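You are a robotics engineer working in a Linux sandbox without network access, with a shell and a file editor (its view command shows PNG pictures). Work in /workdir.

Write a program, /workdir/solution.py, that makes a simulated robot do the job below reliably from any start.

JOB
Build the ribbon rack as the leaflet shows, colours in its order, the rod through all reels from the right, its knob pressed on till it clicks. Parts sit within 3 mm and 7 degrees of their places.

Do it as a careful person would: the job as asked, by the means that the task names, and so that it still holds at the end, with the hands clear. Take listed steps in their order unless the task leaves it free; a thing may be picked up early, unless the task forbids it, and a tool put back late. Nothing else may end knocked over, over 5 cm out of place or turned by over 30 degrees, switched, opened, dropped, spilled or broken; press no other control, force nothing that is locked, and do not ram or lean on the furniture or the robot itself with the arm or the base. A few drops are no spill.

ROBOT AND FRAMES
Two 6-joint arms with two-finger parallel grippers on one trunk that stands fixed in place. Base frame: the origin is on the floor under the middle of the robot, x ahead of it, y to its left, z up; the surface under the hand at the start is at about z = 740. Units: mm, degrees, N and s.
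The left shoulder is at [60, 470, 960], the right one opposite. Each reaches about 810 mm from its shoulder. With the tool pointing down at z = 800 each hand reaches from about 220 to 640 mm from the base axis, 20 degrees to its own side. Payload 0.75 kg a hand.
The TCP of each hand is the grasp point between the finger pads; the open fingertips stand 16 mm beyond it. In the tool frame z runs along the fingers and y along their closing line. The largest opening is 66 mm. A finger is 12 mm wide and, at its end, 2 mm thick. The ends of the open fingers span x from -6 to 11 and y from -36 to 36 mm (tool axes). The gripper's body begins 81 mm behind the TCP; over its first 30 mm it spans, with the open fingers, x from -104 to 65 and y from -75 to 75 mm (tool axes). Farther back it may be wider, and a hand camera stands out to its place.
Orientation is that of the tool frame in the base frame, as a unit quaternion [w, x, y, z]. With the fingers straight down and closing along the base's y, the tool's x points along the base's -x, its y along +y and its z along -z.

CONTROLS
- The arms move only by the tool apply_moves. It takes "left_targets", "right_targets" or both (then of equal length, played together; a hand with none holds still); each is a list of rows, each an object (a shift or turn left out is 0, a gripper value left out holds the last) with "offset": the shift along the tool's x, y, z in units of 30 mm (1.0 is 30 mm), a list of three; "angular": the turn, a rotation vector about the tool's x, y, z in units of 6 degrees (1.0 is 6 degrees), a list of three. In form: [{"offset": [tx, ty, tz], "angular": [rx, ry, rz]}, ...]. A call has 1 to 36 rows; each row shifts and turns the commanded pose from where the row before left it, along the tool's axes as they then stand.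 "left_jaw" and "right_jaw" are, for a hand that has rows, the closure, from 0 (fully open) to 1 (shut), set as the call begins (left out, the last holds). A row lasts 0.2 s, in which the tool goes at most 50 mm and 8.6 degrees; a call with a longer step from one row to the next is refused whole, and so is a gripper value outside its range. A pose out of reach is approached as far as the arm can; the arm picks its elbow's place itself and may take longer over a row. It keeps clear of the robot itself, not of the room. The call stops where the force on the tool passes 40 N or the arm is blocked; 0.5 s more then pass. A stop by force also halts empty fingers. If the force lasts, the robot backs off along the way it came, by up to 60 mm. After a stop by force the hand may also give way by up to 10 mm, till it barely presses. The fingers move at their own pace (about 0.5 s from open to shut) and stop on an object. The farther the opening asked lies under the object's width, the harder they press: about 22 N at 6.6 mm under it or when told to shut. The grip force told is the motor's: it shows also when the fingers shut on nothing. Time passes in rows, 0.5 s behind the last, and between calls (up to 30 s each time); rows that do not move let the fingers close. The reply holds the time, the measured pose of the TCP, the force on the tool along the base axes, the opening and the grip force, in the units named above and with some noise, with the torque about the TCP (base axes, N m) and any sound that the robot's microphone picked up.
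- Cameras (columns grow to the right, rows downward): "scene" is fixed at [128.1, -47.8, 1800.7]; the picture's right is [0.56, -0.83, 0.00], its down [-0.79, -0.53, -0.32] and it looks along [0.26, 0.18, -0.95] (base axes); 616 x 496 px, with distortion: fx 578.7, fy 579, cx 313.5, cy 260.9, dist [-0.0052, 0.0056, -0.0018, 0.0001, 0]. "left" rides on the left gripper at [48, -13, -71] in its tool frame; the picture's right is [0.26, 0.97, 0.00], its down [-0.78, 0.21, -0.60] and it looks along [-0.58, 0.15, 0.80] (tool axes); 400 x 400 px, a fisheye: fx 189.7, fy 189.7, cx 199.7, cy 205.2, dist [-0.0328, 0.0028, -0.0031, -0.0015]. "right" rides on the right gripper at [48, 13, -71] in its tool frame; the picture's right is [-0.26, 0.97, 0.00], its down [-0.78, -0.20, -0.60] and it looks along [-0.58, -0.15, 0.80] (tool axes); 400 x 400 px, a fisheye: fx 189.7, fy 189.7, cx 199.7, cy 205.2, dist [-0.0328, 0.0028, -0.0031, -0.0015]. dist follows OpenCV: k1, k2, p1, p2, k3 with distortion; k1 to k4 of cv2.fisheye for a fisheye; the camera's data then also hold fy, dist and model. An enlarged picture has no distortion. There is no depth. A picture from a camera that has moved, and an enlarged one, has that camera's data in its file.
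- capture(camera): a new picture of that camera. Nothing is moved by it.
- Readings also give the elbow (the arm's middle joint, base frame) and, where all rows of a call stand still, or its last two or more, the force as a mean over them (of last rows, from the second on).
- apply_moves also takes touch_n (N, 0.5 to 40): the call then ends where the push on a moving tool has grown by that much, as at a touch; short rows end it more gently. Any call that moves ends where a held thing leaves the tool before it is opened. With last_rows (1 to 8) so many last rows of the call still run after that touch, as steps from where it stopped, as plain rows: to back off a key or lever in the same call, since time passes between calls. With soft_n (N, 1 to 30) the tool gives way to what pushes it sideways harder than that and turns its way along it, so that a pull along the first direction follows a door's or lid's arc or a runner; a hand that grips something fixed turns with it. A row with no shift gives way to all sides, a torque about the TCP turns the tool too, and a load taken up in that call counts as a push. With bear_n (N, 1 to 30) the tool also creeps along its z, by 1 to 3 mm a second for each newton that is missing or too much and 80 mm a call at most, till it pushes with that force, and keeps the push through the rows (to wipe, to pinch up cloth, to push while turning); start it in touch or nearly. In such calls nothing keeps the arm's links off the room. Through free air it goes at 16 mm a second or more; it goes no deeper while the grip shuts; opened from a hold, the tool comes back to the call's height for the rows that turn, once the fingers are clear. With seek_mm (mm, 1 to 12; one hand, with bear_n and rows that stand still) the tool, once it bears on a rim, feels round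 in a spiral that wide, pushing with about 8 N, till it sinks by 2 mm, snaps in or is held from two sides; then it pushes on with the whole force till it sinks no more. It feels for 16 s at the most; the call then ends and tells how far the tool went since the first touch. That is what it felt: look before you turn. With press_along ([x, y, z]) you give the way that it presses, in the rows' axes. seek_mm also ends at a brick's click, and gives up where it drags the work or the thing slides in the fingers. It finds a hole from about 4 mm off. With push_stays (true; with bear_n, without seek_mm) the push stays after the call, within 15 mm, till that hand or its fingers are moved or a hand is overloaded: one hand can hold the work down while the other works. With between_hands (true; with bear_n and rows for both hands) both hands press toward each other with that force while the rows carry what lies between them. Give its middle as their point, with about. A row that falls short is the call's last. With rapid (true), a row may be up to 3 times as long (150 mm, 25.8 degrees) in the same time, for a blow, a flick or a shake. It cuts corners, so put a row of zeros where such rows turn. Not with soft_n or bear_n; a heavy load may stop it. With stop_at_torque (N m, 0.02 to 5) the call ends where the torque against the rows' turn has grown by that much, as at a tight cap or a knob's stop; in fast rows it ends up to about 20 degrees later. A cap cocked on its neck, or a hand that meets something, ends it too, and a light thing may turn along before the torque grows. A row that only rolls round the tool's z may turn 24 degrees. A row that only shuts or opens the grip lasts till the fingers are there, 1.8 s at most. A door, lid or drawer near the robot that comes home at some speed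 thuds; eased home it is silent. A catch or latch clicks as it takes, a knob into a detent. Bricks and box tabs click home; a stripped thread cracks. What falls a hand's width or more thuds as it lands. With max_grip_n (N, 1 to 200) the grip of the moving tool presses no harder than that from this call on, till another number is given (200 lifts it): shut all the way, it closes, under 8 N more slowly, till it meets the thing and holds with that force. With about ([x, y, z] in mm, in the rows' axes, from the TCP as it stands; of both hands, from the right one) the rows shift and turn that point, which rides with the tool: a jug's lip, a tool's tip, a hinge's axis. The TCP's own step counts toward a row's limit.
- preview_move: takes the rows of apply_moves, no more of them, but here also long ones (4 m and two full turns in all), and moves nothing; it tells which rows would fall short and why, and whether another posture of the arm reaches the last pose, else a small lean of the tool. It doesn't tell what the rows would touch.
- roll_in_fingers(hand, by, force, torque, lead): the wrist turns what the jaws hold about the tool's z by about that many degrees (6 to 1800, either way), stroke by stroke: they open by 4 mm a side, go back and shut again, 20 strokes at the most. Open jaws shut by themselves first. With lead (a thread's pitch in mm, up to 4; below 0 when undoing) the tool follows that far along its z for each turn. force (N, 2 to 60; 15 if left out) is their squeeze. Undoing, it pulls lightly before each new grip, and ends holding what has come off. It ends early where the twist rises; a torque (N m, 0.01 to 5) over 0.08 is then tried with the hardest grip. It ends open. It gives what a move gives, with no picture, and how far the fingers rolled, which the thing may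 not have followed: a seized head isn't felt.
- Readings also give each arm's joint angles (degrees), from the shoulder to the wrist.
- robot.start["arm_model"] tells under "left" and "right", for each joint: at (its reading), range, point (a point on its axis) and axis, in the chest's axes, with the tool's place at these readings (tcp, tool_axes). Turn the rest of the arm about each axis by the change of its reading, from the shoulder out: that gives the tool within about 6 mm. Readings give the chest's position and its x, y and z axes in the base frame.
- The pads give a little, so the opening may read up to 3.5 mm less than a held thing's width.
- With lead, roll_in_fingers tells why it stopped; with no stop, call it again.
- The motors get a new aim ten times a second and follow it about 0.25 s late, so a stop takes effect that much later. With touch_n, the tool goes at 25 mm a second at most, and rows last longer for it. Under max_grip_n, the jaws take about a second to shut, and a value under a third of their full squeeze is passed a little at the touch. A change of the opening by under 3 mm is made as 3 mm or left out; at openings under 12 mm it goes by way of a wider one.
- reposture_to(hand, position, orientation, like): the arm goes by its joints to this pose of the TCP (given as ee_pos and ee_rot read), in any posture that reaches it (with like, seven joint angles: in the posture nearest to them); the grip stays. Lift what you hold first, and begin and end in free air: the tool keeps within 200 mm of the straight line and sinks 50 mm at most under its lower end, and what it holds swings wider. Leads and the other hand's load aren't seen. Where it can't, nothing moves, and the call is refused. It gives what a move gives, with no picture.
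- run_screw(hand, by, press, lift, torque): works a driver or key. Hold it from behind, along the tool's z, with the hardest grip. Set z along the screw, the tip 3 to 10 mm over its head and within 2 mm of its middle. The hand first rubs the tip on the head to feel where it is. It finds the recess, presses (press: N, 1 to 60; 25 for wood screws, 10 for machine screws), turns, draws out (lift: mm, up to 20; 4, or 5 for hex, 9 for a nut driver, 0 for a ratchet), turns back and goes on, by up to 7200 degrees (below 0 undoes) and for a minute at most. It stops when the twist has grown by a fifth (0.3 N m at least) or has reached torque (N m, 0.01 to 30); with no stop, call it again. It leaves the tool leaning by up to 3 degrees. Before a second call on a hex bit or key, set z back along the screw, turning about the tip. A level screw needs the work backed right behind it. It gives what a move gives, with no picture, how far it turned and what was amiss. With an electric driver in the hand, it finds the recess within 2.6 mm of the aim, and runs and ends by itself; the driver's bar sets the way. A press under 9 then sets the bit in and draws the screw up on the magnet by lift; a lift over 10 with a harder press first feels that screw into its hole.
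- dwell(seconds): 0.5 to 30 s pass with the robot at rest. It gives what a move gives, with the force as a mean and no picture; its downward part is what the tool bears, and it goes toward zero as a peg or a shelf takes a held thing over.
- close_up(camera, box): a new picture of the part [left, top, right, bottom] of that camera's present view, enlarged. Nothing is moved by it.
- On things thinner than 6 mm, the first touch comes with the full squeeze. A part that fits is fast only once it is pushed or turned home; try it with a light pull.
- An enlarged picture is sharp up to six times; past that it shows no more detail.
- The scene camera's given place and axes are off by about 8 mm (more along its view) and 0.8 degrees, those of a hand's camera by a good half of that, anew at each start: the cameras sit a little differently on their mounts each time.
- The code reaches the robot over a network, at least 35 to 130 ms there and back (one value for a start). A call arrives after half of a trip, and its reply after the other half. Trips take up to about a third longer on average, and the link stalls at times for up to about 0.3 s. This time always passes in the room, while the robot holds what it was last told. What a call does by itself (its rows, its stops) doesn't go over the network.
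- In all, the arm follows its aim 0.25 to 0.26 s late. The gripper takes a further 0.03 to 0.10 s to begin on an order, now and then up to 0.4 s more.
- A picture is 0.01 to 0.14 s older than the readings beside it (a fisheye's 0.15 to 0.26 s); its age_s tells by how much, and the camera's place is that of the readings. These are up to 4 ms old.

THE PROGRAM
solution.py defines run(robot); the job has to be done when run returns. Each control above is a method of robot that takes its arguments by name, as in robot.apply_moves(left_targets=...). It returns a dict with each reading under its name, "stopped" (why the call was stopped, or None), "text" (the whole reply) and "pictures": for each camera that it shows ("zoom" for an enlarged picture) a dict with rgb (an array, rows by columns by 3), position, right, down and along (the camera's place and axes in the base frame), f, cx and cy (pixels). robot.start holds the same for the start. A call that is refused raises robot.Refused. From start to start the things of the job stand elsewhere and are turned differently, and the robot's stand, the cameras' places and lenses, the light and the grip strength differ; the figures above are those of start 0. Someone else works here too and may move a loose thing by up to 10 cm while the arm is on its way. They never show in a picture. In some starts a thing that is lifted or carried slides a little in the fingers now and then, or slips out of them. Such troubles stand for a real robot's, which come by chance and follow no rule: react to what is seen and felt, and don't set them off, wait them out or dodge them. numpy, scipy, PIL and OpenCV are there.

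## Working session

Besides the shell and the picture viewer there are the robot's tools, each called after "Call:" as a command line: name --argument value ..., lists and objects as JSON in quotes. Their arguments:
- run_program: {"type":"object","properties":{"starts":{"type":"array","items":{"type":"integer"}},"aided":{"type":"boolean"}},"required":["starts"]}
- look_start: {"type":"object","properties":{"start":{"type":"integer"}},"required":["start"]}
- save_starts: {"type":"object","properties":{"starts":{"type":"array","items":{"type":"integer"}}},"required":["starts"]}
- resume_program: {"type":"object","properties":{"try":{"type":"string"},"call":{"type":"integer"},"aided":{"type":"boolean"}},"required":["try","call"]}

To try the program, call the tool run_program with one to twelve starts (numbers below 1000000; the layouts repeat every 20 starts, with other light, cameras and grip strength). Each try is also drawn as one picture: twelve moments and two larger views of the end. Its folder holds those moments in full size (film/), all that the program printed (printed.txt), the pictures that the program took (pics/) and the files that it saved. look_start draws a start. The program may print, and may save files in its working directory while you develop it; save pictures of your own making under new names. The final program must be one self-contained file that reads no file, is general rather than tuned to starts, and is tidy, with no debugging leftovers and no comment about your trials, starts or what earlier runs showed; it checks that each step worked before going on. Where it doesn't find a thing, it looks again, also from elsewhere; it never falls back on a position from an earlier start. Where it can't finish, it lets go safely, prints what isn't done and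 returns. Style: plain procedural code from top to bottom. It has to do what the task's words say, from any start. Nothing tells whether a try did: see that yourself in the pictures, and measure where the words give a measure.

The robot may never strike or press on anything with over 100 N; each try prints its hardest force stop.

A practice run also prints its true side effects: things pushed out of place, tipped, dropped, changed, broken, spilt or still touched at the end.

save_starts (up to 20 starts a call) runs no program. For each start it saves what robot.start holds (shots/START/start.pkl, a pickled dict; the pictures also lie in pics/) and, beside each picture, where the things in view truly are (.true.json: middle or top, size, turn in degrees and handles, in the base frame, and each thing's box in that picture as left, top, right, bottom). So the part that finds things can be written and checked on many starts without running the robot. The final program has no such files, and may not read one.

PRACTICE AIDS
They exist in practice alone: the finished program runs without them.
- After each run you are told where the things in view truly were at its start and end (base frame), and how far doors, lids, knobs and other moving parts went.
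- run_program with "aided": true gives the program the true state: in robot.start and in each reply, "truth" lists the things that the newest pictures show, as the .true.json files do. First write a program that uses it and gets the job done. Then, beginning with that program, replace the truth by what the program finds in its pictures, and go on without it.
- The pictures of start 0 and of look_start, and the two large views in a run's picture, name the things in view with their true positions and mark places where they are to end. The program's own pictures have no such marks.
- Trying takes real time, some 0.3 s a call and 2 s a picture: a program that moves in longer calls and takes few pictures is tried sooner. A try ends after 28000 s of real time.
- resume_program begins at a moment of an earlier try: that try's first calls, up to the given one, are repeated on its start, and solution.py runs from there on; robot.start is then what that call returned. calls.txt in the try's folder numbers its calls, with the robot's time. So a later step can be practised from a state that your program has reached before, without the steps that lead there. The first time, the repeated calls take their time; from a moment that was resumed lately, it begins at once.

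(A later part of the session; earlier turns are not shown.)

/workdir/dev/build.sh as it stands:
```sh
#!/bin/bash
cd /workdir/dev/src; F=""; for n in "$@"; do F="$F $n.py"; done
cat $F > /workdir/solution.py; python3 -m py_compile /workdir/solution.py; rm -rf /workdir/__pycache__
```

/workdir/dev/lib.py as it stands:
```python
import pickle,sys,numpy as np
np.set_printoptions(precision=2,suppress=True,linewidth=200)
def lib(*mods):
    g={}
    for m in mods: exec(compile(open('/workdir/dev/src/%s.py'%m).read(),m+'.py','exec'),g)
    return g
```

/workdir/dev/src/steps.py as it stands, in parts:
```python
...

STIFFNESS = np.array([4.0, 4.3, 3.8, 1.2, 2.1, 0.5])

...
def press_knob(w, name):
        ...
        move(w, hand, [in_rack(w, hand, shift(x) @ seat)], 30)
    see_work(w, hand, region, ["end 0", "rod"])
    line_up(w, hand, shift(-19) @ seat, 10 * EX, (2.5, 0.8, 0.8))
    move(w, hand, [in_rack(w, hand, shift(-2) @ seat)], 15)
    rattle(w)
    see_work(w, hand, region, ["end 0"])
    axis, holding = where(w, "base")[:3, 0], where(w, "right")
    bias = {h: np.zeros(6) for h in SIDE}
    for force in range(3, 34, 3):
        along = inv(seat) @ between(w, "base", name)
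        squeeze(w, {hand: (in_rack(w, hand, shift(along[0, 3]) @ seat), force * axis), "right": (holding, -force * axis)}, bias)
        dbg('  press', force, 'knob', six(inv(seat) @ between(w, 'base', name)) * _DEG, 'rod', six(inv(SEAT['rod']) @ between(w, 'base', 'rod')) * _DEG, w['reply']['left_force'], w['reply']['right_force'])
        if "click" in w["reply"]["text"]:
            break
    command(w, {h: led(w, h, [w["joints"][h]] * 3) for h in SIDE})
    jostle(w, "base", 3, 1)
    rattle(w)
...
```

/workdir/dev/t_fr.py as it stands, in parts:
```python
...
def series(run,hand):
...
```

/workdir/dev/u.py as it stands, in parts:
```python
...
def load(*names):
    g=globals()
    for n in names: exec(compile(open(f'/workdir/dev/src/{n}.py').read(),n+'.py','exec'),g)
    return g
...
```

Call:
resume_program --try "012_start8" --call 246

```text
start 8: the program ran to its end; ended at 562 s after 118 calls; force stops 0; side effects: none; picture: runs/017_start8/film.png
truly, at the start (base frame, mm): ribbon rack base middle [482.0, -3.0, 752.0], turned -77.0 degrees; rack end middle [455.0, 400.0, 784.0], turned -93.0 degrees; rack divider middle [453.0, 360.0, 783.0], turned -93.0 degrees; rack divider middle [451.0, 320.0, 783.0], turned -93.0 degrees; rack divider middle [448.0, 280.0, 783.0], turned -93.0 degrees; rack divider middle [446.0, 240.0, 783.0], turned -93.0 degrees; rack end middle [444.0, 200.0, 784.0], turned -93.0 degrees; red satin reel middle [301.0, 101.0, 778.0], turned 96.0 degrees; yellow satin reel middle [286.0, 262.0, 778.0], turned 95.0 degrees; green satin reel middle [306.0, 47.0, 778.0], turned 96.0 degrees; blue satin reel middle [291.0, 208.0, 778.0], turned 95.0 degrees; purple satin reel middle [296.0, 155.0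, 778.0], turned 95.0 degrees; reel rod middle [395.0, -376.0, 760.0], turned -16.0 degrees; guide bar middle [438.0, -203.0, 746.0], turned 153.0 degrees; rod knob middle [224.0, -87.0, 750.0], turned 75.0 degrees; reel cradle middle [296.0, 155.0, 747.0], turned -85.0 degrees
truly, at the end (base frame, mm): ribbon rack base middle [455.0, 19.0, 752.0], turned -109.0 degrees; rack end middle [481.0, 93.0, 786.0], turned -109.0 degrees; rack divider middle [450.0, -28.0, 785.0], turned -109.0 degrees; rack divider middle [460.0, 0.0, 785.0], turned -109.0 degrees; rack divider middle [470.0, 30.0, 785.0], turned -109.0 degrees; rack divider middle [480.0, 59.0, 785.0], turned -109.0 degrees; rack end middle [430.0, -55.0, 786.0], turned -109.0 degrees; red satin reel middle [485.0, 72.0, 789.0], turned -19.0 degrees; yellow satin reel middle [476.0, 45.0, 789.0], turned -19.0 degrees; green satin reel middle [466.0, 16.0, 789.0], turned -19.0 degrees; blue satin reel middle [456.0, -13.0, 789.0], turned -19.0 degrees; purple satin reel middle [446.0, -41.0, 790.0], turned -25.0 degrees; reel rod middle [465.0, 14.0, 792.0], turned -7.0 degrees; guide bar middle [425.0, 29.0, 818.0], turned 71.0 degrees; rod knob middle [498.0, 107.0, 791.0], turned -19.0 degrees; rod rest middle [362.0, -381.0, 751.0], turned -105.0 degrees
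all done
```

```bash
cd /workdir; cut -c1-200 runs/017_start8/log.txt | sed -n '/STEP rod/,$p' | grep -v "match.*base" | tail -110
```

```text
[32]   move right at [ 370.9 -466.3  800.9] miss [1.01 0.39 0.49] [ 0.18 -0.12 -0.27] F [0.0, -0.7, -2.9] w 22.6
[33]   travel right at [ 354.7 -275.5  811.8] miss [ 0.44 -0.07  2.13] [-0.14 -0.27 -0.04] room 27 w 22.6 2.3s
[34]   travel left at [357.7   2.1 933.2] miss [ 1.42  1.13 -0.84] [-0.02 -0.18  0.04] room 43 w 66.0 4.9s
[35]   match left rod n 206 m 0.69 odd 3.2 chg [ 2.6  -3.28 -2.19 -0.06 -1.26 -0.9 ] sd [1.11 0.8  0.73 0.8  0.53 0.57] 0.1s
[35]   match left end 1 n 221 m 0.67 odd 1.9 chg [ 0.17  0.35  0.74 -0.12 -0.27 -0.12] sd [0.35 0.59 0.5  0.27 0.27 0.2 ] 0.0s
[35]   WORK rod [217.52  -6.65   6.84  -0.28  -1.41  -1.98]
[36]   match right end 1 n 88 m 0.61 odd 11.6 chg [ 2.37  7.68 -1.06 -0.35  0.33 -1.5 ] sd [0.93 0.27 0.16 0.26 0.34 0.33] 0.3s
[36]   match right rod n 133 m 0.51 odd 2.9 chg [-0.95 -0.04  0.4  -0.    0.22  0.53] sd [0.51 0.11 0.25 0.67 0.27 0.11] 0.1s
[37]   move right at [ 369.3 -256.1  802.1] miss [0.23 1.96 1.71] [0.04 0.03 0.3 ] F [-2.0, -1.8, 0.3] w 22.6
[38]   match left rod n 187 m 0.69 odd 3.4 chg [ 0.42  1.31 -0.23  0.05 -0.59 -0.38] sd [0.74 0.54 0.51 0.86 0.44 0.46] 0.1s
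[38]   match left end 1 n 221 m 0.67 odd 1.1 chg [ 0.13  0.2   0.37  0.08 -0.14  0.01] sd [0.31 0.54 0.41 0.22 0.24 0.18] 0.0s
[38]   WORK rod [194.45   0.84  -1.89   0.08  -0.62  -0.8 ]
[39]   match right end 1 n 75 m 0.59 odd 1.7 chg [ 0.19  0.8  -0.04 -0.05  0.23 -0.09] sd [0.78 0.23 0.14 0.22 0.31 0.29] 0.3s
[39]   match right rod n 131 m 0.59 odd 2.4 chg [-0.23 -0.18 -0.04 -0.    0.69  0.54] sd [0.54 0.11 0.26 0.79 0.27 0.11] 0.1s
[40]   settle right True 1 from [-3.99 -0.28  1.24] [-0.05 -0.09  0.04] to [-1.24 -0.2   0.96] [-0.29  0.1  -0.17]
[41]   move right at [ 375.3 -236.4  804.6] miss [1.24 1.54 0.24] [ 0.03 -0.04  0.06] F [-2.9, -0.8, 0.9] w 22.6
[42]   match left rod n 171 m 0.67 odd 2.5 chg [ 0.62  0.62 -0.6   0.02 -0.24 -0.57] sd [0.74 0.56 0.52 0.95 0.45 0.47] 0.0s
[42]   match left end 1 n 220 m 0.67 odd 0.8 chg [-0.07 -0.02  0.11  0.17 -0.32  0.1 ] sd [0.3  0.52 0.38 0.19 0.22 0.16] 0.1s
[42]   WORK rod [173.96   0.08   0.22   0.03  -0.29  -0.58]
[43]   match right end 1 n 76 m 0.60 odd 0.9 chg [-0.12  0.35 -0.09 -0.1   0.21  0.  ] sd [0.75 0.23 0.14 0.21 0.3  0.28] 0.2s
[43]   match right rod n 133 m 0.61 odd 6.8 chg [ 0.53  0.1  -0.63 -0.    0.92  0.66] sd [0.46 0.11 0.25 0.9  0.26 0.11] 0.0s
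[44]   move right at [ 381.  -221.2  805.1] miss [0.46 2.5  0.2 ] [ 0.17 -0.18  0.38] F [-2.7, -1.0, 1.3] w 22.6
[46]   move right at [ 388.3 -197.3  804.5] miss [0.52 2.29 0.93] [ 0.11 -0.09  0.4 ] F [-2.8, -1.6, 1.1] w 22.6
[48]   move right at [ 398.6 -167.6  803.7] miss [0.07 1.74 2.35] [ 0.05 -0.07  0.27] F [-2.6, -1.7, 1.1] w 22.6
[50]   move right at [ 408.3 -139.   804.9] miss [0.34 2.67 2.32] [ 0.01 -0.27  0.39] F [-2.0, -2.2, 0.7] w 22.6
[52]   move right at [ 418.4 -110.2  805.1] miss [-0.03  3.4   2.39] [ 0.02 -0.45  0.69] F [-2.2, -2.8, -0.3] w 22.6
[54]   move right at [431.5 -72.9 804.2] miss [-0.66  4.11  3.41] [ 0.31 -0.24  0.51] F [-3.6, -3.0, -0.3] w 22.6
[56]   travel left at [456.6 170.3 905.9] miss [-0.39 -0.35 -0.29] [-0.23  0.35 -0.18] room 34 w 66.0 12.0s
[57]   match left rod n 26 m 0.54 odd 0.3 chg [ 0.54  0.17 -0.03  0.01 -0.71  0.12] sd [1.18 1.6  1.27 1.06 0.64 0.54] 0.0s
[57]   match left end 0 n 248 m 0.69 odd 4.2 chg [ 1.09  0.42  0.05  0.24 -4.7  -0.19] sd [0.4  0.38 0.32 0.17 0.26 0.17] 0.1s
[57]   WORK rod [ 1.64  1.85 -0.57 -0.11 -1.06 -0.29]
[57] STEP knob
[58]   jaw left None 66.0 0.1
[60]   travel left at [228.3 -85.6 807.8] miss [ 0.07  1.06 -0.46] [-0.19 -0.42  0.41] room 24 w 43.9 17.5s
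[61]   match left knob n 118 m 0.64 odd 3.6 chg [ 1.17  2.51 -0.66  0.01 -0.46  0.24] sd [0.14 0.09 0.14 1.08 0.17 0.17] 0.2s
[62]   move left at [226.5 -82.1 762.8] miss [ 1.02 -0.59 -0.49] [ 0.26 -0.09  0.12] F [-2.2, 2.6, 1.5] w 43.9
[63]   match left knob n 105 m 0.60 odd 3.0 chg [ 0.29  0.8   0.15  0.03 -0.3  -0.18] sd [0.06 0.1  0.14 1.08 0.15 0.15] 0.3s
[63]   settle left True 0 from [ 1.38 -1.26  0.03] [-0.17  0.36 -0.  ] to [ 1.38 -1.26  0.03] [-0.17  0.36 -0.  ]
[64]   jaw left 0 22.5 33.3
[65]   move left at [226.7 -83.3 791.8] miss [ 0.89 -0.97  0.7 ] [-0.02 -0.06 -0.13] F [3.6, -5.2, -2.7] w 22.5
[67]   travel left at [505.6 154.4 812.7] miss [ 0.29  1.07 -1.03] [ 0.53 -0.04  0.48] room 44 w 22.5 42.3s
[68]   match left knob n 90 m 0.67 odd 6.4 chg [ 0.36 -1.31  0.5   0.02 -0.38  0.09] sd [0.12 0.23 0.28 0.68 0.35 0.34] 0.0s
[68]   match left end 0 n 229 m 0.62 odd 5.2 chg [ 0.33 -0.35  0.4  -0.31  0.29 -0.16] sd [0.22 0.14 0.13 0.16 0.19 0.13] 0.0s
[68]   match left rod n 24 m 0.63 odd 7.4 chg [-2.8  -1.79  0.43 -0.02  0.83  0.55] sd [0.42 1.34 1.25 1.05 0.44 0.43] 0.0s
[68]   WORK knob [-32.51   0.2   16.14  28.02  -0.47  -0.65]
[69]   move left at [501.8 147.2 797.2] miss [ 1.27 -0.5  -0.26] [ 0.13 -0.    0.02] F [0.6, 0.2, 0.8] w 22.5
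[70]   match left knob n 89 m 0.66 odd 0.5 chg [ 0.09 -0.23 -0.06  0.01 -0.05 -0.1 ] sd [0.14 0.24 0.32 0.8  0.42 0.38] 0.3s
[70]   match left end 0 n 226 m 0.63 odd 2.4 chg [ 0.39 -0.1  -0.1  -0.18  0.02 -0.07] sd [0.2  0.12 0.11 0.14 0.17 0.12] 0.0s
[70]   match left rod n 23 m 0.55 odd 1.2 chg [-0.28 -0.29  0.03  0.   -0.1  -0.06] sd [0.4  1.31 1.24 1.05 0.44 0.42] 0.0s
[70]   WORK knob [-24.7   -1.13   1.89  28.02  -0.21  -0.1 ]
[71]   move left at [499.5 140.  797. ] miss [1.39 0.39 0.02] [ 0.25 -0.33  0.02] F [-3.0, 1.1, 2.2] w 22.5
[72]   match left knob n 89 m 0.66 odd 0.3 chg [-0.   -0.14  0.02  0.01 -0.12 -0.04] sd [0.14 0.25 0.33 0.91 0.43 0.4 ] 0.0s
[72]   match left end 0 n 227 m 0.64 odd 4.8 chg [ 0.27  0.01  0.36 -0.1   0.16 -0.12] sd [0.18 0.11 0.1  0.13 0.15 0.11] 0.0s
[72]   match left rod None
[72]   WORK knob [-17.41  -1.48  -0.13  27.74  -0.35  -0.05]
[73]   settle left True 1 from [-1.59  1.5   0.08] [0.27 0.32 0.13] to [-0.34  0.59  0.33] [ 0.2   0.15 -0.  ]
[74]   move left at [500.8 133.6 796.7] miss [-5.45 -9.42  0.42] [-0.06 -0.03 -0.76] F [-5.2, 6.8, 2.8] w 22.5
[75]   match left knob n 90 m 0.64 odd 0.1 chg [ 0.01 -0.11 -0.09  0.    0.08  0.01] sd [0.15 0.25 0.33 1.   0.44 0.41] 0.0s
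[75]   match left end 0 n 225 m 0.64 odd 5.2 chg [-0.14  0.57  0.23 -0.22  1.83 -0.14] sd [0.23 0.12 0.11 0.13 0.2  0.12] 0.1s
[75]   WORK knob [-12.     1.63  -0.07  28.     0.32   0.9 ]
[76]   press 3 knob [-9.09 -0.86  1.3  -0.34 -0.13 -0.03] rod [-2.42  1.12  0.11  0.15  0.09  0.55] [-2.3, 1.2, -1.4] [-1.1, -1.9, 0.1]
[77]   press 6 knob [-7.38  0.02  2.3  -0.03 -0.4  -0.15] rod [-2.37  0.81  0.17 -0.13 -0.01  0.35] [-1.5, 2.6, -2.0] [-4.1, -3.9, -0.6]
[78]   press 9 knob [-5.65  2.94  1.76  0.3  -0.13 -0.29] rod [-2.7   1.34  1.14 -0.56 -0.11 -0.58] [-2.4, 5.8, 0.1] [-3.0, -4.0, -3.2]
[79]   press 12 knob [-5.6   3.71  1.37  0.42 -0.15 -0.04] rod [-2.88  1.73  1.29 -0.41  0.08 -0.55] [2.0, 5.5, -0.3] [-3.7, -7.3, -2.5]
[80]   press 15 knob [-6.43  0.89 -0.68  0.09 -0.07  0.32] rod [-3.86  2.87  1.44  0.11  0.21  0.02] [3.1, 5.0, 0.0] [-3.9, -7.5, -1.9]
[81]   press 18 knob [-6.26  0.54 -0.35 -0.18  0.    0.54] rod [-3.82  2.78  1.64  0.11  0.21  0.02] [2.4, 5.5, -1.2] [-5.1, -9.8, -3.0]
[82]   press 21 knob [-6.24  0.56 -0.23 -0.   -0.17  0.41] rod [-3.95  2.84  1.84  0.11  0.21  0.02] [5.0, 6.6, -1.2] [-6.1, -12.3, -4.0]
[83]   press 24 knob [-6.2   0.28  0.18 -0.06 -0.27  0.43] rod [-4.04  2.75  2.07  0.24  0.25 -0.1 ] [4.4, 8.9, -1.1] [-6.0, -12.3, -2.1]
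[84]   press 27 knob [-6.35  0.15  0.27 -0.06 -0.27  0.43] rod [-4.25  2.76  2.27  0.05  0.36 -0.13] [4.5, 9.2, -1.0] [-5.9, -13.7, -3.1]
[85]   press 30 knob [-6.38  0.23  0.22 -0.06 -0.27  0.43] rod [-4.48  2.81  2.48  0.01  0.39 -0.32] [8.2, 9.0, -1.5] [-7.1, -14.4, -3.9]
[86]   press 33 knob [-6.48  0.2   0.24 -0.06 -0.27  0.43] rod [-4.61  3.42  2.6   0.08  0.48 -0.34] [5.5, 10.5, -2.6] [-5.9, -14.2, -3.0]
[88]   match left knob n 88 m 0.64 odd 0.2 chg [-0.03  0.08 -0.05 -0.    0.07  0.12] sd [0.15 0.26 0.33 1.09 0.44 0.41] 0.0s
[88]   match left end 0 n 220 m 0.66 odd 0.9 chg [-0.    0.26 -0.04 -0.13  0.41 -0.06] sd [0.24 0.12 0.11 0.14 0.2  0.12] 0.1s
[88]   WORK knob [-6.15  0.23  0.98 27.61 -0.3   0.52]
[89]   jaw left 40.0 40.6 0.0
[90]   move left at [504.4 147.9 816.7] miss [0.19 0.76 1.59] [ 0.05 -0.33 -0.13] F [3.8, -1.5, -1.8] w 40.6
[91]   jaw right 40.0 39.6 0.0
[92]   move right at [431.  -79.1 833.8] miss [0.36 0.21 2.6 ] [ 0.34 -0.18 -0.13] F [2.5, 2.5, -1.4] w 39.6
[93]   match left knob n 108 m 0.58 odd 1.9 chg [-2.12  0.54 -0.95 -0.01 -0.71  0.57] sd [0.22 0.29 0.39 0.16 0.49 0.49] 0.1s
[93]   SEAT knob [-2.12  0.83 -0.51 28.   -0.81  0.4 ]
[93] STEP bar
[94]   jaw left None 40.6 0.1
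[95]   travel left at [ 215.4  529.9 1061. ] miss [-0.22  0.15 -1.09] [ 0.4  -0.78  0.12] room 76 w 40.6 3.9s
[97]   travel right at [ 437.9 -202.3  805.1] miss [-0.13 -0.57 -0.1 ] [0.11 0.04 0.37] room 82 w 29.6 2.4s
[98]   match right bar n 255 m 0.79 odd 2.7 chg [ 1.38 -1.77  0.88  0.36 -0.1  -0.24] sd [1.26 0.12 0.65 0.3  0.32 0.08] 0.3s
[99]   move right at [ 436.6 -202.   760.6] miss [ 1.27  0.77 -0.58] [ 0.24 -0.14 -0.11] F [-0.1, -0.7, 0.8] w 29.6
[100]   match right bar n 248 m 0.76 odd 3.0 chg [ 0.63 -0.23  0.05  0.5  -0.17  0.04] sd [1.26 0.09 0.33 0.26 0.25 0.08] 0.3s
[101]   settle right True 1 from [ 0.64 -2.04  0.44] [-0.07 -0.08  0.19] to [ 1.32 -0.52 -0.39] [-0.23 -0.08  0.12]
[102]   jaw right 0 10.8 33.1
[103]   move right at [ 436.1 -199.6  790.2] miss [ 0.17 -0.61 -0.36] [ 0.1  -0.39 -0.03] F [1.5, 0.5, -1.5] w 10.8
[104]   travel right at [421.9  36.  865.7] miss [ 0.18 -0.19  1.12] [-0.4  -0.4   0.07] room 22 w 10.8 4.4s
[105]   match right bar n 92 m 0.74 odd 0.0 chg [-0.   -0.02 -0.07  0.05  0.07  0.06] sd [0.79 0.15 0.49 0.32 0.64 0.2 ] 0.1s
[105]   match right end 0 None
[105]   match right end 1 None
[105]   WORK bar [  -2.14   -1.89   31.87   -0.32   -0.87 -179.94]
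[106]   move right at [420.8  35.  849. ] miss [ 0.97 -0.36  0.92] [-0.08 -0.15 -0.1 ] F [1.4, 1.0, 2.1] w 10.8
[107]   match right bar n 93 m 0.71 odd 0.2 chg [-0.01  0.02  0.25 -0.09  0.15 -0.06] sd [0.97 0.15 0.51 0.32 0.67 0.21] 0.3s
[107]   match right end 0 None
[107]   match right end 1 None
[107]   WORK bar [   0.44   -1.3    17.13    0.26   -0.09 -179.95]
[111]   settle right True 4 from [-0.44  1.3   0.87] [ 0.06  0.16 -0.06] to [-0.56  0.24  2.37] [-0.02  0.63 -0.19]
[112]   move right at [422.5  34.9 832. ] miss [-0.77 -0.34 -1.32] [-0.04 -0.1  -0.03] F [1.5, 2.4, 7.0] w 10.8
[113]   match right bar n 94 m 0.71 odd 0.1 chg [-0.    0.05 -0.08 -0.08  0.12 -0.04] sd [1.12 0.15 0.51 0.33 0.69 0.21] 0.1s
[113]   WORK bar [  0.37   0.42  -0.3   -0.3    0.02 180.01]
[114]   jaw right 20.0 19.8 0.1
[115]   move right at [421.3  31.3 875.6] miss [-0.11  1.62  0.9 ] [ 0.22 -0.12  0.27] F [0.2, -0.2, -1.9] w 19.8
[116]   match right bar n 169 m 0.66 odd 0.6 chg [ 0.29 -0.55 -0.04  0.61  0.22 -0.06] sd [1.66 0.14 0.69 0.46 0.58 0.14] 0.1s
[116]   SEAT bar [ -0.27   0.43  -0.04  -0.32   0.81 179.96]
[117]   travel left at [ 215.5  529.3 1060.3] miss [-0.4   0.7  -0.37] [ 0.08 -0.45  0.13] room 76 w 40.6 0.9s
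[118]   travel right at [ 216.4 -529.1 1059.6] miss [-1.36 -0.9   0.44] [-0.08 -0.04  0.05] room 76 w 19.8 4.1s
```

View /workdir/runs/017_start8/film.png

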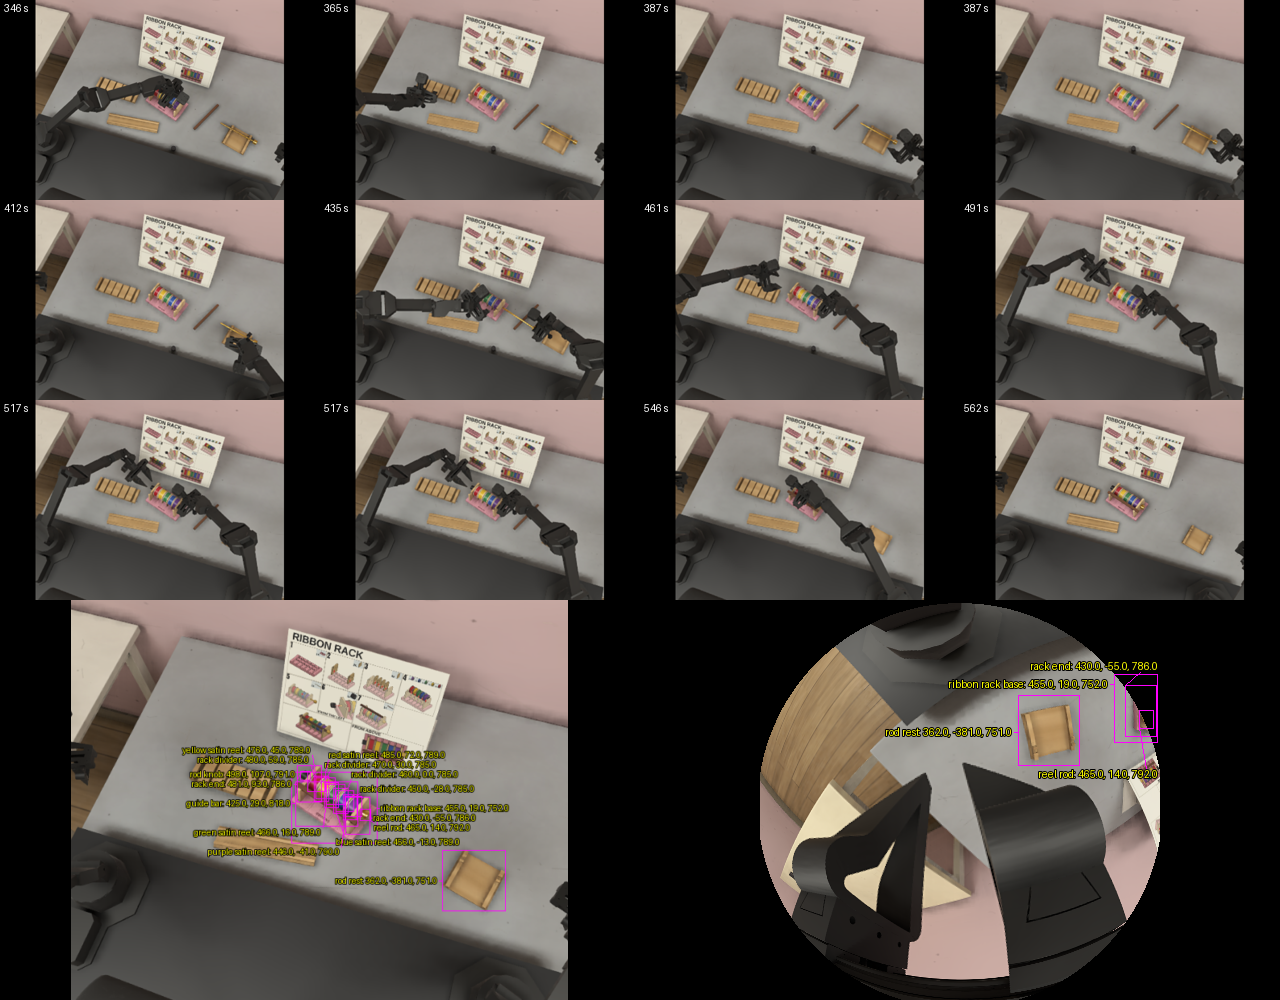

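```bash
cd /workdir/dev; cat t_fr.py; python3 - <<'E'
import pickle
c=pickle.load(open('/workdir/runs/017_start8/calls.pkl','rb'))['calls']
print(c[85][2]['text']); print(c[85][2].keys())
E
python3 t_fr.py 017_start8 left 72 88; python3 t_fr.py 017_start8 right 72 88
```

```text
from lib import *
g=lib('geo','shape','parts','fit','belief','room','move'); globals().update(g)
def series(run,hand):
    c=pickle.load(open('/workdir/runs/%s/calls.pkl'%run,'rb'))['calls']; aim=None; out=[]; last=None
    for k,(n,a,r) in enumerate(c):
        if isinstance(r,str): continue
        if n=='reposture_to' and a['hand']==hand: aim=pose(a['position'],from_quat(a['orientation']))
        elif n=='apply_moves' and hand+'_targets' in a and aim is not None:
            path=[joints_for(hand,aim)[0]]
            for row in a[hand+'_targets']:
                aim=aim@small(np.r_[np.array(row['offset'])*30,np.radians(np.array(row.get('angular',[0,0,0]))*6)]); path.append(joints_for(hand,aim)[0])
            T=pose(r[hand+'_ee_pos'],from_quat(r[hand+'_ee_rot'])); q=joints_for(hand,T)[0]
            _,pts,ax=chain(hand,q); J=np.hstack([np.cross(ax,T[:3,3]-pts)/1000,ax])
            tau=-J@np.r_[r[hand+'_force'],r[hand+'_wrist_torque']]
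            sag,fr=lead_of(hand,q)
            out.append(dict(k=k+1,q=np.degrees(q),dq=np.degrees(q-last) if last is not None else np.zeros(6),lead=np.degrees(path[-1]-q-sag),fr=np.degrees(fr),sag=np.degrees(sag),tau=tau,path=np.degrees(path),w=r[hand+'_grip_width'],gf=r[hand+'_grip_force'],jr=np.array(r[hand+'_joint angles'])[[0,1,3,4,5,6]]))
            last=q
    return out
if __name__=='__main__':
    for s in series(sys.argv[1],sys.argv[2]):
        if int(sys.argv[3])<=s['k']<=int(sys.argv[4]): print(s['k'],'q',s['q'][:5].round(1),'dq',s['dq'][:5],'lead',s['lead'][:5],'fr',s['fr'][1:3],'tau',s['tau'][:3])
time: 510.9
left_ee_pos: [512.6, 125.5, 805.7]
left_ee_rot: [-0.343, -0.578, 0.696, -0.254]
left_force: [5.5, 10.5, -2.6]
left_mean force: [5.75, 11.45, -1.77]
left_wrist_torque: [0.06, 0.02, -0.04]
left_grip_width: 22.5
left_grip_force: 33.1
left_joint angles: [21.7, 52.6, 0.0, 70.2, 58.0, 64.3, 70.8]
left_elbow: [315.0, 368.9, 1095.1]
right_ee_pos: [439.1, -74.2, 807.3]
right_ee_rot: [0.165, -0.524, 0.824, 0.136]
right_force: [-5.9, -14.2, -3.0]
right_mean force: [-6.23, -14.16, -3.41]
right_wrist_torque: [-0.24, 0.17, 0.22]
right_grip_width: 22.6
right_grip_force: 33.5
right_joint angles: [41.9, 37.4, 0.0, 87.9, 21.3, 35.0, -38.5]
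right_elbow: [230.9, -316.9, 1161.9]
left joints allow a turn about the tool's z of: [240.0, -100.0]
right joints allow a turn about the tool's z of: [210.0, -130.0]
chest position: [0.0, -0.1, 960.1]
chest axes: [[1.0, 0.0, 0.0], [0.0, 1.0, 0.0001], [0.0, -0.0001, 1.0]]
dict_keys(['stopped', 'text', 'time', 'left_ee_pos', 'left_ee_rot', 'left_force', 'left_mean force', 'left_wrist_torque', 'left_grip_width', 'left_grip_force', 'left_joint angles', 'left_elbow', 'right_ee_pos', 'right_ee_rot', 'right_force', 'right_mean force', 'right_wrist_torque', 'right_grip_width', 'right_grip_force', 'right_joint angles', 'right_elbow', "left joints allow a turn about the tool's z of", "right joints allow a turn about the tool's z of", 'chest position', 'chest axes', 'pictures'])
73 q [-20.5  52.3  70.7 -57.4  65. ] dq [-0.04 -0.04 -0.1   0.17 -0.18] lead [ 0.23  0.88 -0.49 -0.02 -0.15] fr [0.85 0.4 ] tau [ 0.61 -0.34 -1.15]
74 q [-21.2  52.4  70.5 -57.6  63.9] dq [-0.7   0.06 -0.26 -0.25 -1.04] lead [-1.21  0.91 -0.6  -0.32 -0.35] fr [0.85 0.41] tau [-1.21  0.37 -1.39]
76 q [-21.5  52.4  70.2 -57.4  64.8] dq [-0.34  0.02 -0.23  0.18  0.87] lead [-0.09  0.18 -0.25 -0.07  0.37] fr [0.85 0.41] tau [ 0.1  -1.06 -1.03]
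77 q [-21.6  52.4  70.1 -57.6  64.8] dq [-0.14 -0.04 -0.1  -0.18  0.02] lead [-0.69  0.29 -0.31 -0.23  0.09] fr [0.85 0.41] tau [-0.67 -1.47 -1.24]
78 q [-21.9  52.6  69.3 -57.3  64.7] dq [-0.26  0.19 -0.81  0.35 -0.14] lead [-1.07  0.2   0.41 -0.83 -0.02] fr [0.85 0.41] tau [-1.76 -0.58 -1.2 ]
79 q [-21.9  52.6  69.3 -57.5  64.5] dq [ 0.03  0.03  0.01 -0.24 -0.17] lead [-1.69  0.18  0.69 -1.04 -0.09] fr [0.85 0.41] tau [-3.   -0.27 -0.21]
80 q [-21.8  52.7  69.9 -57.8  64.2] dq [ 0.1   0.07  0.62 -0.31 -0.34] lead [-2.23  0.08  0.39 -1.    0.21] fr [0.85 0.41] tau [-3.25  0.12  0.26]
81 q [-21.8  52.6  70.1 -57.9  64.1] dq [-0.01 -0.08  0.17 -0.07 -0.04] lead [-2.56  0.08  0.26 -1.    0.45] fr [0.85 0.41] tau [-3.37 -0.59 -0.24]
82 q [-21.8  52.6  70.1 -58.   64.2] dq [ 0.02  0.03 -0.02 -0.07  0.07] lead [-3.04  0.03  0.21 -1.    0.54] fr [0.85 0.41] tau [-4.69 -0.27  0.36]
83 q [-21.7  52.6  70.2 -58.   64.3] dq [ 0.02 -0.04  0.08 -0.07  0.08] lead [-3.52  0.03  0.08 -0.95  0.59] fr [0.85 0.41] tau [-5.52 -0.46 -0.05]
84 q [-21.7  52.5  70.2 -58.   64.3] dq [ 0.02 -0.03  0.06 -0.01 -0.01] lead [-4.    0.05 -0.09 -0.94  0.69] fr [0.85 0.41] tau [-5.69 -0.4  -0.02]
85 q [-21.7  52.6  70.2 -58.   64.3] dq [ 0.    0.02 -0.04  0.01  0.01] lead [-4.45  0.03 -0.17 -0.93  0.79] fr [0.85 0.41] tau [-6.8  -0.19  0.8 ]
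86 q [-21.7  52.6  70.2 -58.   64.3] dq [ 0.01 -0.01  0.01  0.    0.  ] lead [-4.92  0.02 -0.29 -0.92  0.88] fr [0.85 0.41] tau [-6.61 -1.28 -0.4 ]
87 q [-21.6  52.6  70.1 -57.9  64.5] dq [ 0.13  0.03 -0.11  0.14  0.2 ] lead [-0.19 -0.01 -0.19 -0.3  -0.04] fr [0.85 0.41] tau [-0.62 -0.6  -0.27]
76 q [41.9 37.4 88.4 21.6 34.9] dq [ 0.    0.24 -0.47  0.05 -0.06] lead [ 0.18 -0.05 -0.39 -0.12  0.12] fr [0.77 0.41] tau [ 0.1  -0.28 -0.72]
77 q [41.9 37.4 88.3 21.7 35.2] dq [-0.01  0.04 -0.13  0.05  0.28] lead [ 0.38 -0.17 -0.59 -0.14 -0.2 ] fr [0.77 0.41] tau [-0.27 -1.06 -2.07]
78 q [41.9 37.4 88.  21.4 35.6] dq [-0.01  0.   -0.28 -0.24  0.35] lead [ 0.57 -0.27 -0.57  0.11 -0.72] fr [0.77 0.41] tau [ 0.22 -2.74 -3.  ]
79 q [41.9 37.4 88.1 21.6 35.3] dq [-0.02 -0.05  0.14  0.14 -0.3 ] lead [ 0.79 -0.31 -0.84  0.11 -0.77] fr [0.77 0.41] tau [ 1.22 -2.68 -3.65]
80 q [41.9 37.5 87.9 21.4 35.1] dq [ 0.    0.11 -0.19 -0.2  -0.17] lead [ 0.99 -0.49 -0.84  0.37 -0.79] fr [0.78 0.41] tau [ 1.19 -2.42 -3.58]
81 q [41.9 37.4 87.9 21.3 35.1] dq [ 0.01 -0.03  0.02 -0.01  0.01] lead [ 1.18 -0.57 -0.96  0.55 -0.91] fr [0.78 0.41] tau [ 1.6  -3.23 -4.63]
82 q [41.9 37.4 87.9 21.3 35.1] dq [ 0.   -0.   -0.05 -0.02  0.04] lead [ 1.38 -0.68 -1.02  0.74 -1.06] fr [0.78 0.41] tau [ 2.08 -4.26 -5.91]
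83 q [42.  37.4 88.  21.1 34.9] dq [ 0.08 -0.08  0.12 -0.2  -0.2 ] lead [ 1.5  -0.71 -1.22  1.13 -1.  ] fr [0.78 0.41] tau [ 2.07 -3.32 -5.41]
84 q [41.9 37.4 88.  21.5 35. ] dq [-0.07  0.02 -0.05  0.37  0.07] lead [ 1.74 -0.8  -1.32  1.04 -1.1 ] fr [0.78 0.41] tau [ 2.62 -3.96 -5.99]
85 q [41.9 37.4 87.9 21.4 35. ] dq [ 0.02 -0.01 -0.02 -0.04 -0.03] lead [ 1.91 -0.86 -1.42  1.18 -1.15] fr [0.78 0.41] tau [ 2.45 -4.56 -6.67]
86 q [41.9 37.4 87.9 21.5 34.9] dq [-0.05  0.01 -0.01  0.05 -0.1 ] lead [ 2.15 -0.94 -1.53  1.25 -1.11] fr [0.78 0.41] tau [ 2.83 -4.04 -6.16]
87 q [41.8 37.4 87.9 21.5 35. ] dq [-0.04  0.02 -0.07  0.    0.08] lead [ 0.1  -0.8  -0.34  0.16 -0.24] fr [0.78 0.41] tau [ 0.15 -2.21 -1.77]
```

```bash
cd /workdir/dev; python3 - <<'E'
from t_fr import *
for h in ('left','right'):
    for s in series('017_start8',h):
        if 76<=s['k']<=87: print(h,s['k'],'lead',s['lead'],'tau',s['tau'])
L=[];T=[]
for run in ('017_start8','012_start8','012_start15'):
  for h in ('left','right'):
    for s in series(run,h): L.append(s['lead']); T.append(s['tau'])
L=np.array(L);T=np.array(T)
for j in range(6): print(j,np.polyfit(L[:,j],T[:,j],1),np.corrcoef(L[:,j],T[:,j])[0,1],T[:,j].min(),T[:,j].max())
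E
```

```text
left 76 lead [-0.09  0.18 -0.25 -0.07  0.37  0.6 ] tau [ 0.1  -1.06 -1.03 -0.36 -0.19  0.01]
left 77 lead [-0.69  0.29 -0.31 -0.23  0.09  0.21] tau [-0.67 -1.47 -1.24 -0.68 -0.14  0.01]
left 78 lead [-1.07  0.2   0.41 -0.83 -0.02  0.5 ] tau [-1.76 -0.58 -1.2  -0.83 -0.46 -0.05]
left 79 lead [-1.69  0.18  0.69 -1.04 -0.09  0.37] tau [-3.   -0.27 -0.21 -0.77  0.25 -0.07]
left 80 lead [-2.23  0.08  0.39 -1.    0.21  0.18] tau [-3.25  0.12  0.26 -0.56  0.54 -0.03]
left 81 lead [-2.56  0.08  0.26 -1.    0.45  0.45] tau [-3.37 -0.59 -0.24 -0.74  0.63 -0.  ]
left 82 lead [-3.04  0.03  0.21 -1.    0.54  0.2 ] tau [-4.69 -0.27  0.36 -0.84  1.11 -0.06]
left 83 lead [-3.52  0.03  0.08 -0.95  0.59  0.07] tau [-5.52 -0.46 -0.05 -1.17  1.   -0.05]
left 84 lead [-4.    0.05 -0.09 -0.94  0.69 -0.08] tau [-5.69 -0.4  -0.02 -1.17  1.01 -0.05]
left 85 lead [-4.45  0.03 -0.17 -0.93  0.79 -0.17] tau [-6.8  -0.19  0.8  -1.    1.61 -0.04]
left 86 lead [-4.92  0.02 -0.29 -0.92  0.88 -0.29] tau [-6.61 -1.28 -0.4  -1.42  1.21  0.  ]
left 87 lead [-0.19 -0.01 -0.19 -0.3  -0.04  0.28] tau [-0.62 -0.6  -0.27 -0.29  0.16 -0.01]
right 76 lead [ 0.18 -0.05 -0.39 -0.12  0.12  1.05] tau [ 0.1  -0.28 -0.72  0.19 -0.41  0.14]
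right 77 lead [ 0.38 -0.17 -0.59 -0.14 -0.2   1.31] tau [-0.27 -1.06 -2.07  0.23 -0.96  0.13]
right 78 lead [ 0.57 -0.27 -0.57  0.11 -0.72  0.44] tau [ 0.22 -2.74 -3.    0.43 -1.26  0.06]
right 79 lead [ 0.79 -0.31 -0.84  0.11 -0.77  0.44] tau [ 1.22 -2.68 -3.65  0.62 -1.51  0.03]
right 80 lead [ 0.99 -0.49 -0.84  0.37 -0.79  0.88] tau [ 1.19 -2.42 -3.58  0.75 -1.52  0.11]
right 81 lead [ 1.18 -0.57 -0.96  0.55 -0.91  1.01] tau [ 1.6  -3.23 -4.63  0.8  -1.86  0.07]
right 82 lead [ 1.38 -0.68 -1.02  0.74 -1.06  1.13] tau [ 2.08 -4.26 -5.91  1.14 -2.39  0.15]
right 83 lead [ 1.5  -0.71 -1.22  1.13 -1.    0.97] tau [ 2.07 -3.32 -5.41  1.05 -2.4   0.14]
right 84 lead [ 1.74 -0.8  -1.32  1.04 -1.1   1.22] tau [ 2.62 -3.96 -5.99  1.32 -2.49  0.2 ]
right 85 lead [ 1.91 -0.86 -1.42  1.18 -1.15  1.09] tau [ 2.45 -4.56 -6.67  1.24 -2.77  0.14]
right 86 lead [ 2.15 -0.94 -1.53  1.25 -1.11  1.18] tau [ 2.83 -4.04 -6.16  1.32 -2.61  0.16]
right 87 lead [ 0.1  -0.8  -0.34  0.16 -0.24  0.28] tau [ 0.15 -2.21 -1.77  0.31 -0.56  0.06]
0 [ 1.25 -0.  ] 0.858506367615807 -6.79912 2.8280000000000003
1 [ 0.63 -0.08] 0.4323281869893174 -4.555514860499107 5.574400671881611
2 [ 0.88 -0.25] 0.5200730891222924 -6.673974199841753 2.874992925086397
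3 [0.25 0.01] 0.37863036285014046 -1.4176383595135955 1.3241324771050311
4 [ 0.12 -0.09] 0.08078280372421157 -2.7679207402142487 1.6308502784410557
5 [0.04 0.  ] 0.43969725264587584 -0.10366470510579223 0.2575093193428137
```

```bash
cd /workdir/dev/src; sed -i 's/STIFFNESS = np.array(\[4.0, 4.3, 3.8, 1.2, 2.1, 0.5\])/STIFFNESS = np.array([1.35, 4.3, 4.1, 1.15, 2.1, 0.2])/; s/for force in range(3, 34, 3):/for force in range(2, 33, 2):/' steps.py; sed -i "s/extra=\[l for l in r\['text'\].split('\\\\n') if not l.startswith/extra=[l for l in r['text'].split('\\\\n') if 'click' in l or not l.startswith/" debug.py; grep -n "extra=" debug.py; ../build.sh geo shape parts fit belief room move grip site truth steps x7 debug
```

```text
20:            extra=[l for l in r['text'].split('\n') if 'click' in l or not l.startswith(('time','left','right','chest','stopped')) and 'of its own' not in l and l!='taken']
```

Call:
resume_program --try "012_start8" --call 246

```text
start 8: the program ran to its end; ended at 516 s after 96 calls; force stops 0; side effects: rack rod is still touched; rack knob is still touched; picture: runs/018_start8/film.png
truly, at the start (base frame, mm): ribbon rack base middle [482.0, -3.0, 752.0], turned -77.0 degrees; rack end middle [455.0, 400.0, 784.0], turned -93.0 degrees; rack divider middle [453.0, 360.0, 783.0], turned -93.0 degrees; rack divider middle [451.0, 320.0, 783.0], turned -93.0 degrees; rack divider middle [448.0, 280.0, 783.0], turned -93.0 degrees; rack divider middle [446.0, 240.0, 783.0], turned -93.0 degrees; rack end middle [444.0, 200.0, 784.0], turned -93.0 degrees; red satin reel middle [301.0, 101.0, 778.0], turned 96.0 degrees; yellow satin reel middle [286.0, 262.0, 778.0], turned 95.0 degrees; green satin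 reel middle [306.0, 47.0, 778.0], turned 96.0 degrees; blue satin reel middle [291.0, 208.0, 778.0], turned 95.0 degrees; purple satin reel middle [296.0, 155.0, 778.0], turned 95.0 degrees; reel rod middle [395.0, -376.0, 760.0], turned -16.0 degrees; guide bar middle [438.0, -203.0, 746.0], turned 153.0 degrees; rod knob middle [224.0, -87.0, 750.0], turned 75.0 degrees; reel cradle middle [296.0, 155.0, 747.0], turned -85.0 degrees
truly, at the end (base frame, mm): ribbon rack base middle [455.0, 18.0, 752.0], turned -109.0 degrees; rack end middle [481.0, 94.0, 786.0], turned -109.0 degrees; rack divider middle [450.0, -26.0, 785.0], turned -109.0 degrees; rack divider middle [460.0, 3.0, 785.0], turned -109.0 degrees; rack divider middle [471.0, 32.0, 785.0], turned -109.0 degrees; rack divider middle [481.0, 60.0, 785.0], turned -109.0 degrees; rack end middle [430.0, -55.0, 786.0], turned -109.0 degrees; red satin reel middle [485.0, 75.0, 789.0], turned -20.0 degrees; yellow satin reel middle [476.0, 47.0, 790.0], turned -30.0 degrees; green satin reel middle [466.0, 18.0, 790.0], turned -48.0 degrees; blue satin reel middle [456.0, -11.0, 790.0], turned -31.0 degrees; purple satin reel middle [445.0, -40.0, 790.0], turned -31.0 degrees; reel rod middle [465.0, 16.0, 792.0], turned 141.0 degrees; guide bar middle [438.0, -203.0, 746.0], turned 153.0 degrees; rod knob middle [497.0, 107.0, 792.0], turned -20.0 degrees; slotted stand middle [449.0, 300.0, 750.0], turned -93.0 degrees
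TROUBLE Trouble('stopped in row 3 (left hand): the arm was blocked; the commanded pose is now the measured one') 96
```

Call:
resume_program --try "012_start15" --call 284

```text
start 15: the program ran to its end; ended at 589 s after 99 calls; force stops 0; side effects: rack rod is still touched; rack knob is still touched; picture: runs/019_start15/film.png
truly, at the start (base frame, mm): ribbon rack base middle [483.0, 27.0, 752.0], turned -72.0 degrees; rack end middle [505.0, 450.0, 784.0], turned -82.0 degrees; rack divider middle [510.0, 411.0, 783.0], turned -82.0 degrees; rack divider middle [516.0, 371.0, 783.0], turned -82.0 degrees; rack divider middle [522.0, 332.0, 783.0], turned -82.0 degrees; rack divider middle [527.0, 292.0, 783.0], turned -82.0 degrees; rack end middle [533.0, 252.0, 784.0], turned -82.0 degrees; red satin reel middle [305.0, 319.0, 778.0], turned 74.0 degrees; yellow satin reel middle [350.0, 475.0, 778.0], turned 74.0 degrees; green satin reel middle [291.0, 267.0, 778.0], turned 74.0 degrees; blue satin reel middle [335.0, 423.0, 778.0], turned 74.0 degrees; purple satin reel middle [320.0, 371.0, 778.0], turned 74.0 degrees; reel rod middle [334.0, -255.0, 760.0], turned 24.0 degrees; guide bar middle [444.0, -233.0, 746.0], turned -87.0 degrees; rod knob middle [342.0, 41.0, 750.0], turned 9.0 degrees; reel cradle middle [320.0, 371.0, 747.0], turned -106.0 degrees
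truly, at the end (base frame, mm): ribbon rack base middle [459.0, 40.0, 752.0], turned -102.0 degrees; rack end middle [475.0, 118.0, 786.0], turned -102.0 degrees; rack divider middle [459.0, -5.0, 785.0], turned -102.0 degrees; rack divider middle [466.0, 25.0, 785.0], turned -102.0 degrees; rack divider middle [472.0, 55.0, 785.0], turned -102.0 degrees; rack divider middle [478.0, 84.0, 785.0], turned -102.0 degrees; rack end middle [443.0, -39.0, 786.0], turned -102.0 degrees; red satin reel middle [481.0, 99.0, 790.0], turned -15.0 degrees; yellow satin reel middle [475.0, 71.0, 791.0], turned -22.0 degrees; green satin reel middle [469.0, 41.0, 791.0], turned -27.0 degrees; blue satin reel middle [462.0, 11.0, 791.0], turned -30.0 degrees; purple satin reel middle [456.0, -20.0, 791.0], turned -26.0 degrees; reel rod middle [468.0, 35.0, 793.0], turned -7.0 degrees; guide bar middle [444.0, -233.0, 746.0], turned -87.0 degrees; rod knob middle [487.0, 130.0, 793.0], turned 170.0 degrees; slotted stand middle [519.0, 351.0, 750.0], turned -82.0 degrees
TROUBLE Trouble('stopped in row 3 (left hand): the arm was blocked; the commanded pose is now the measured one') 99
```

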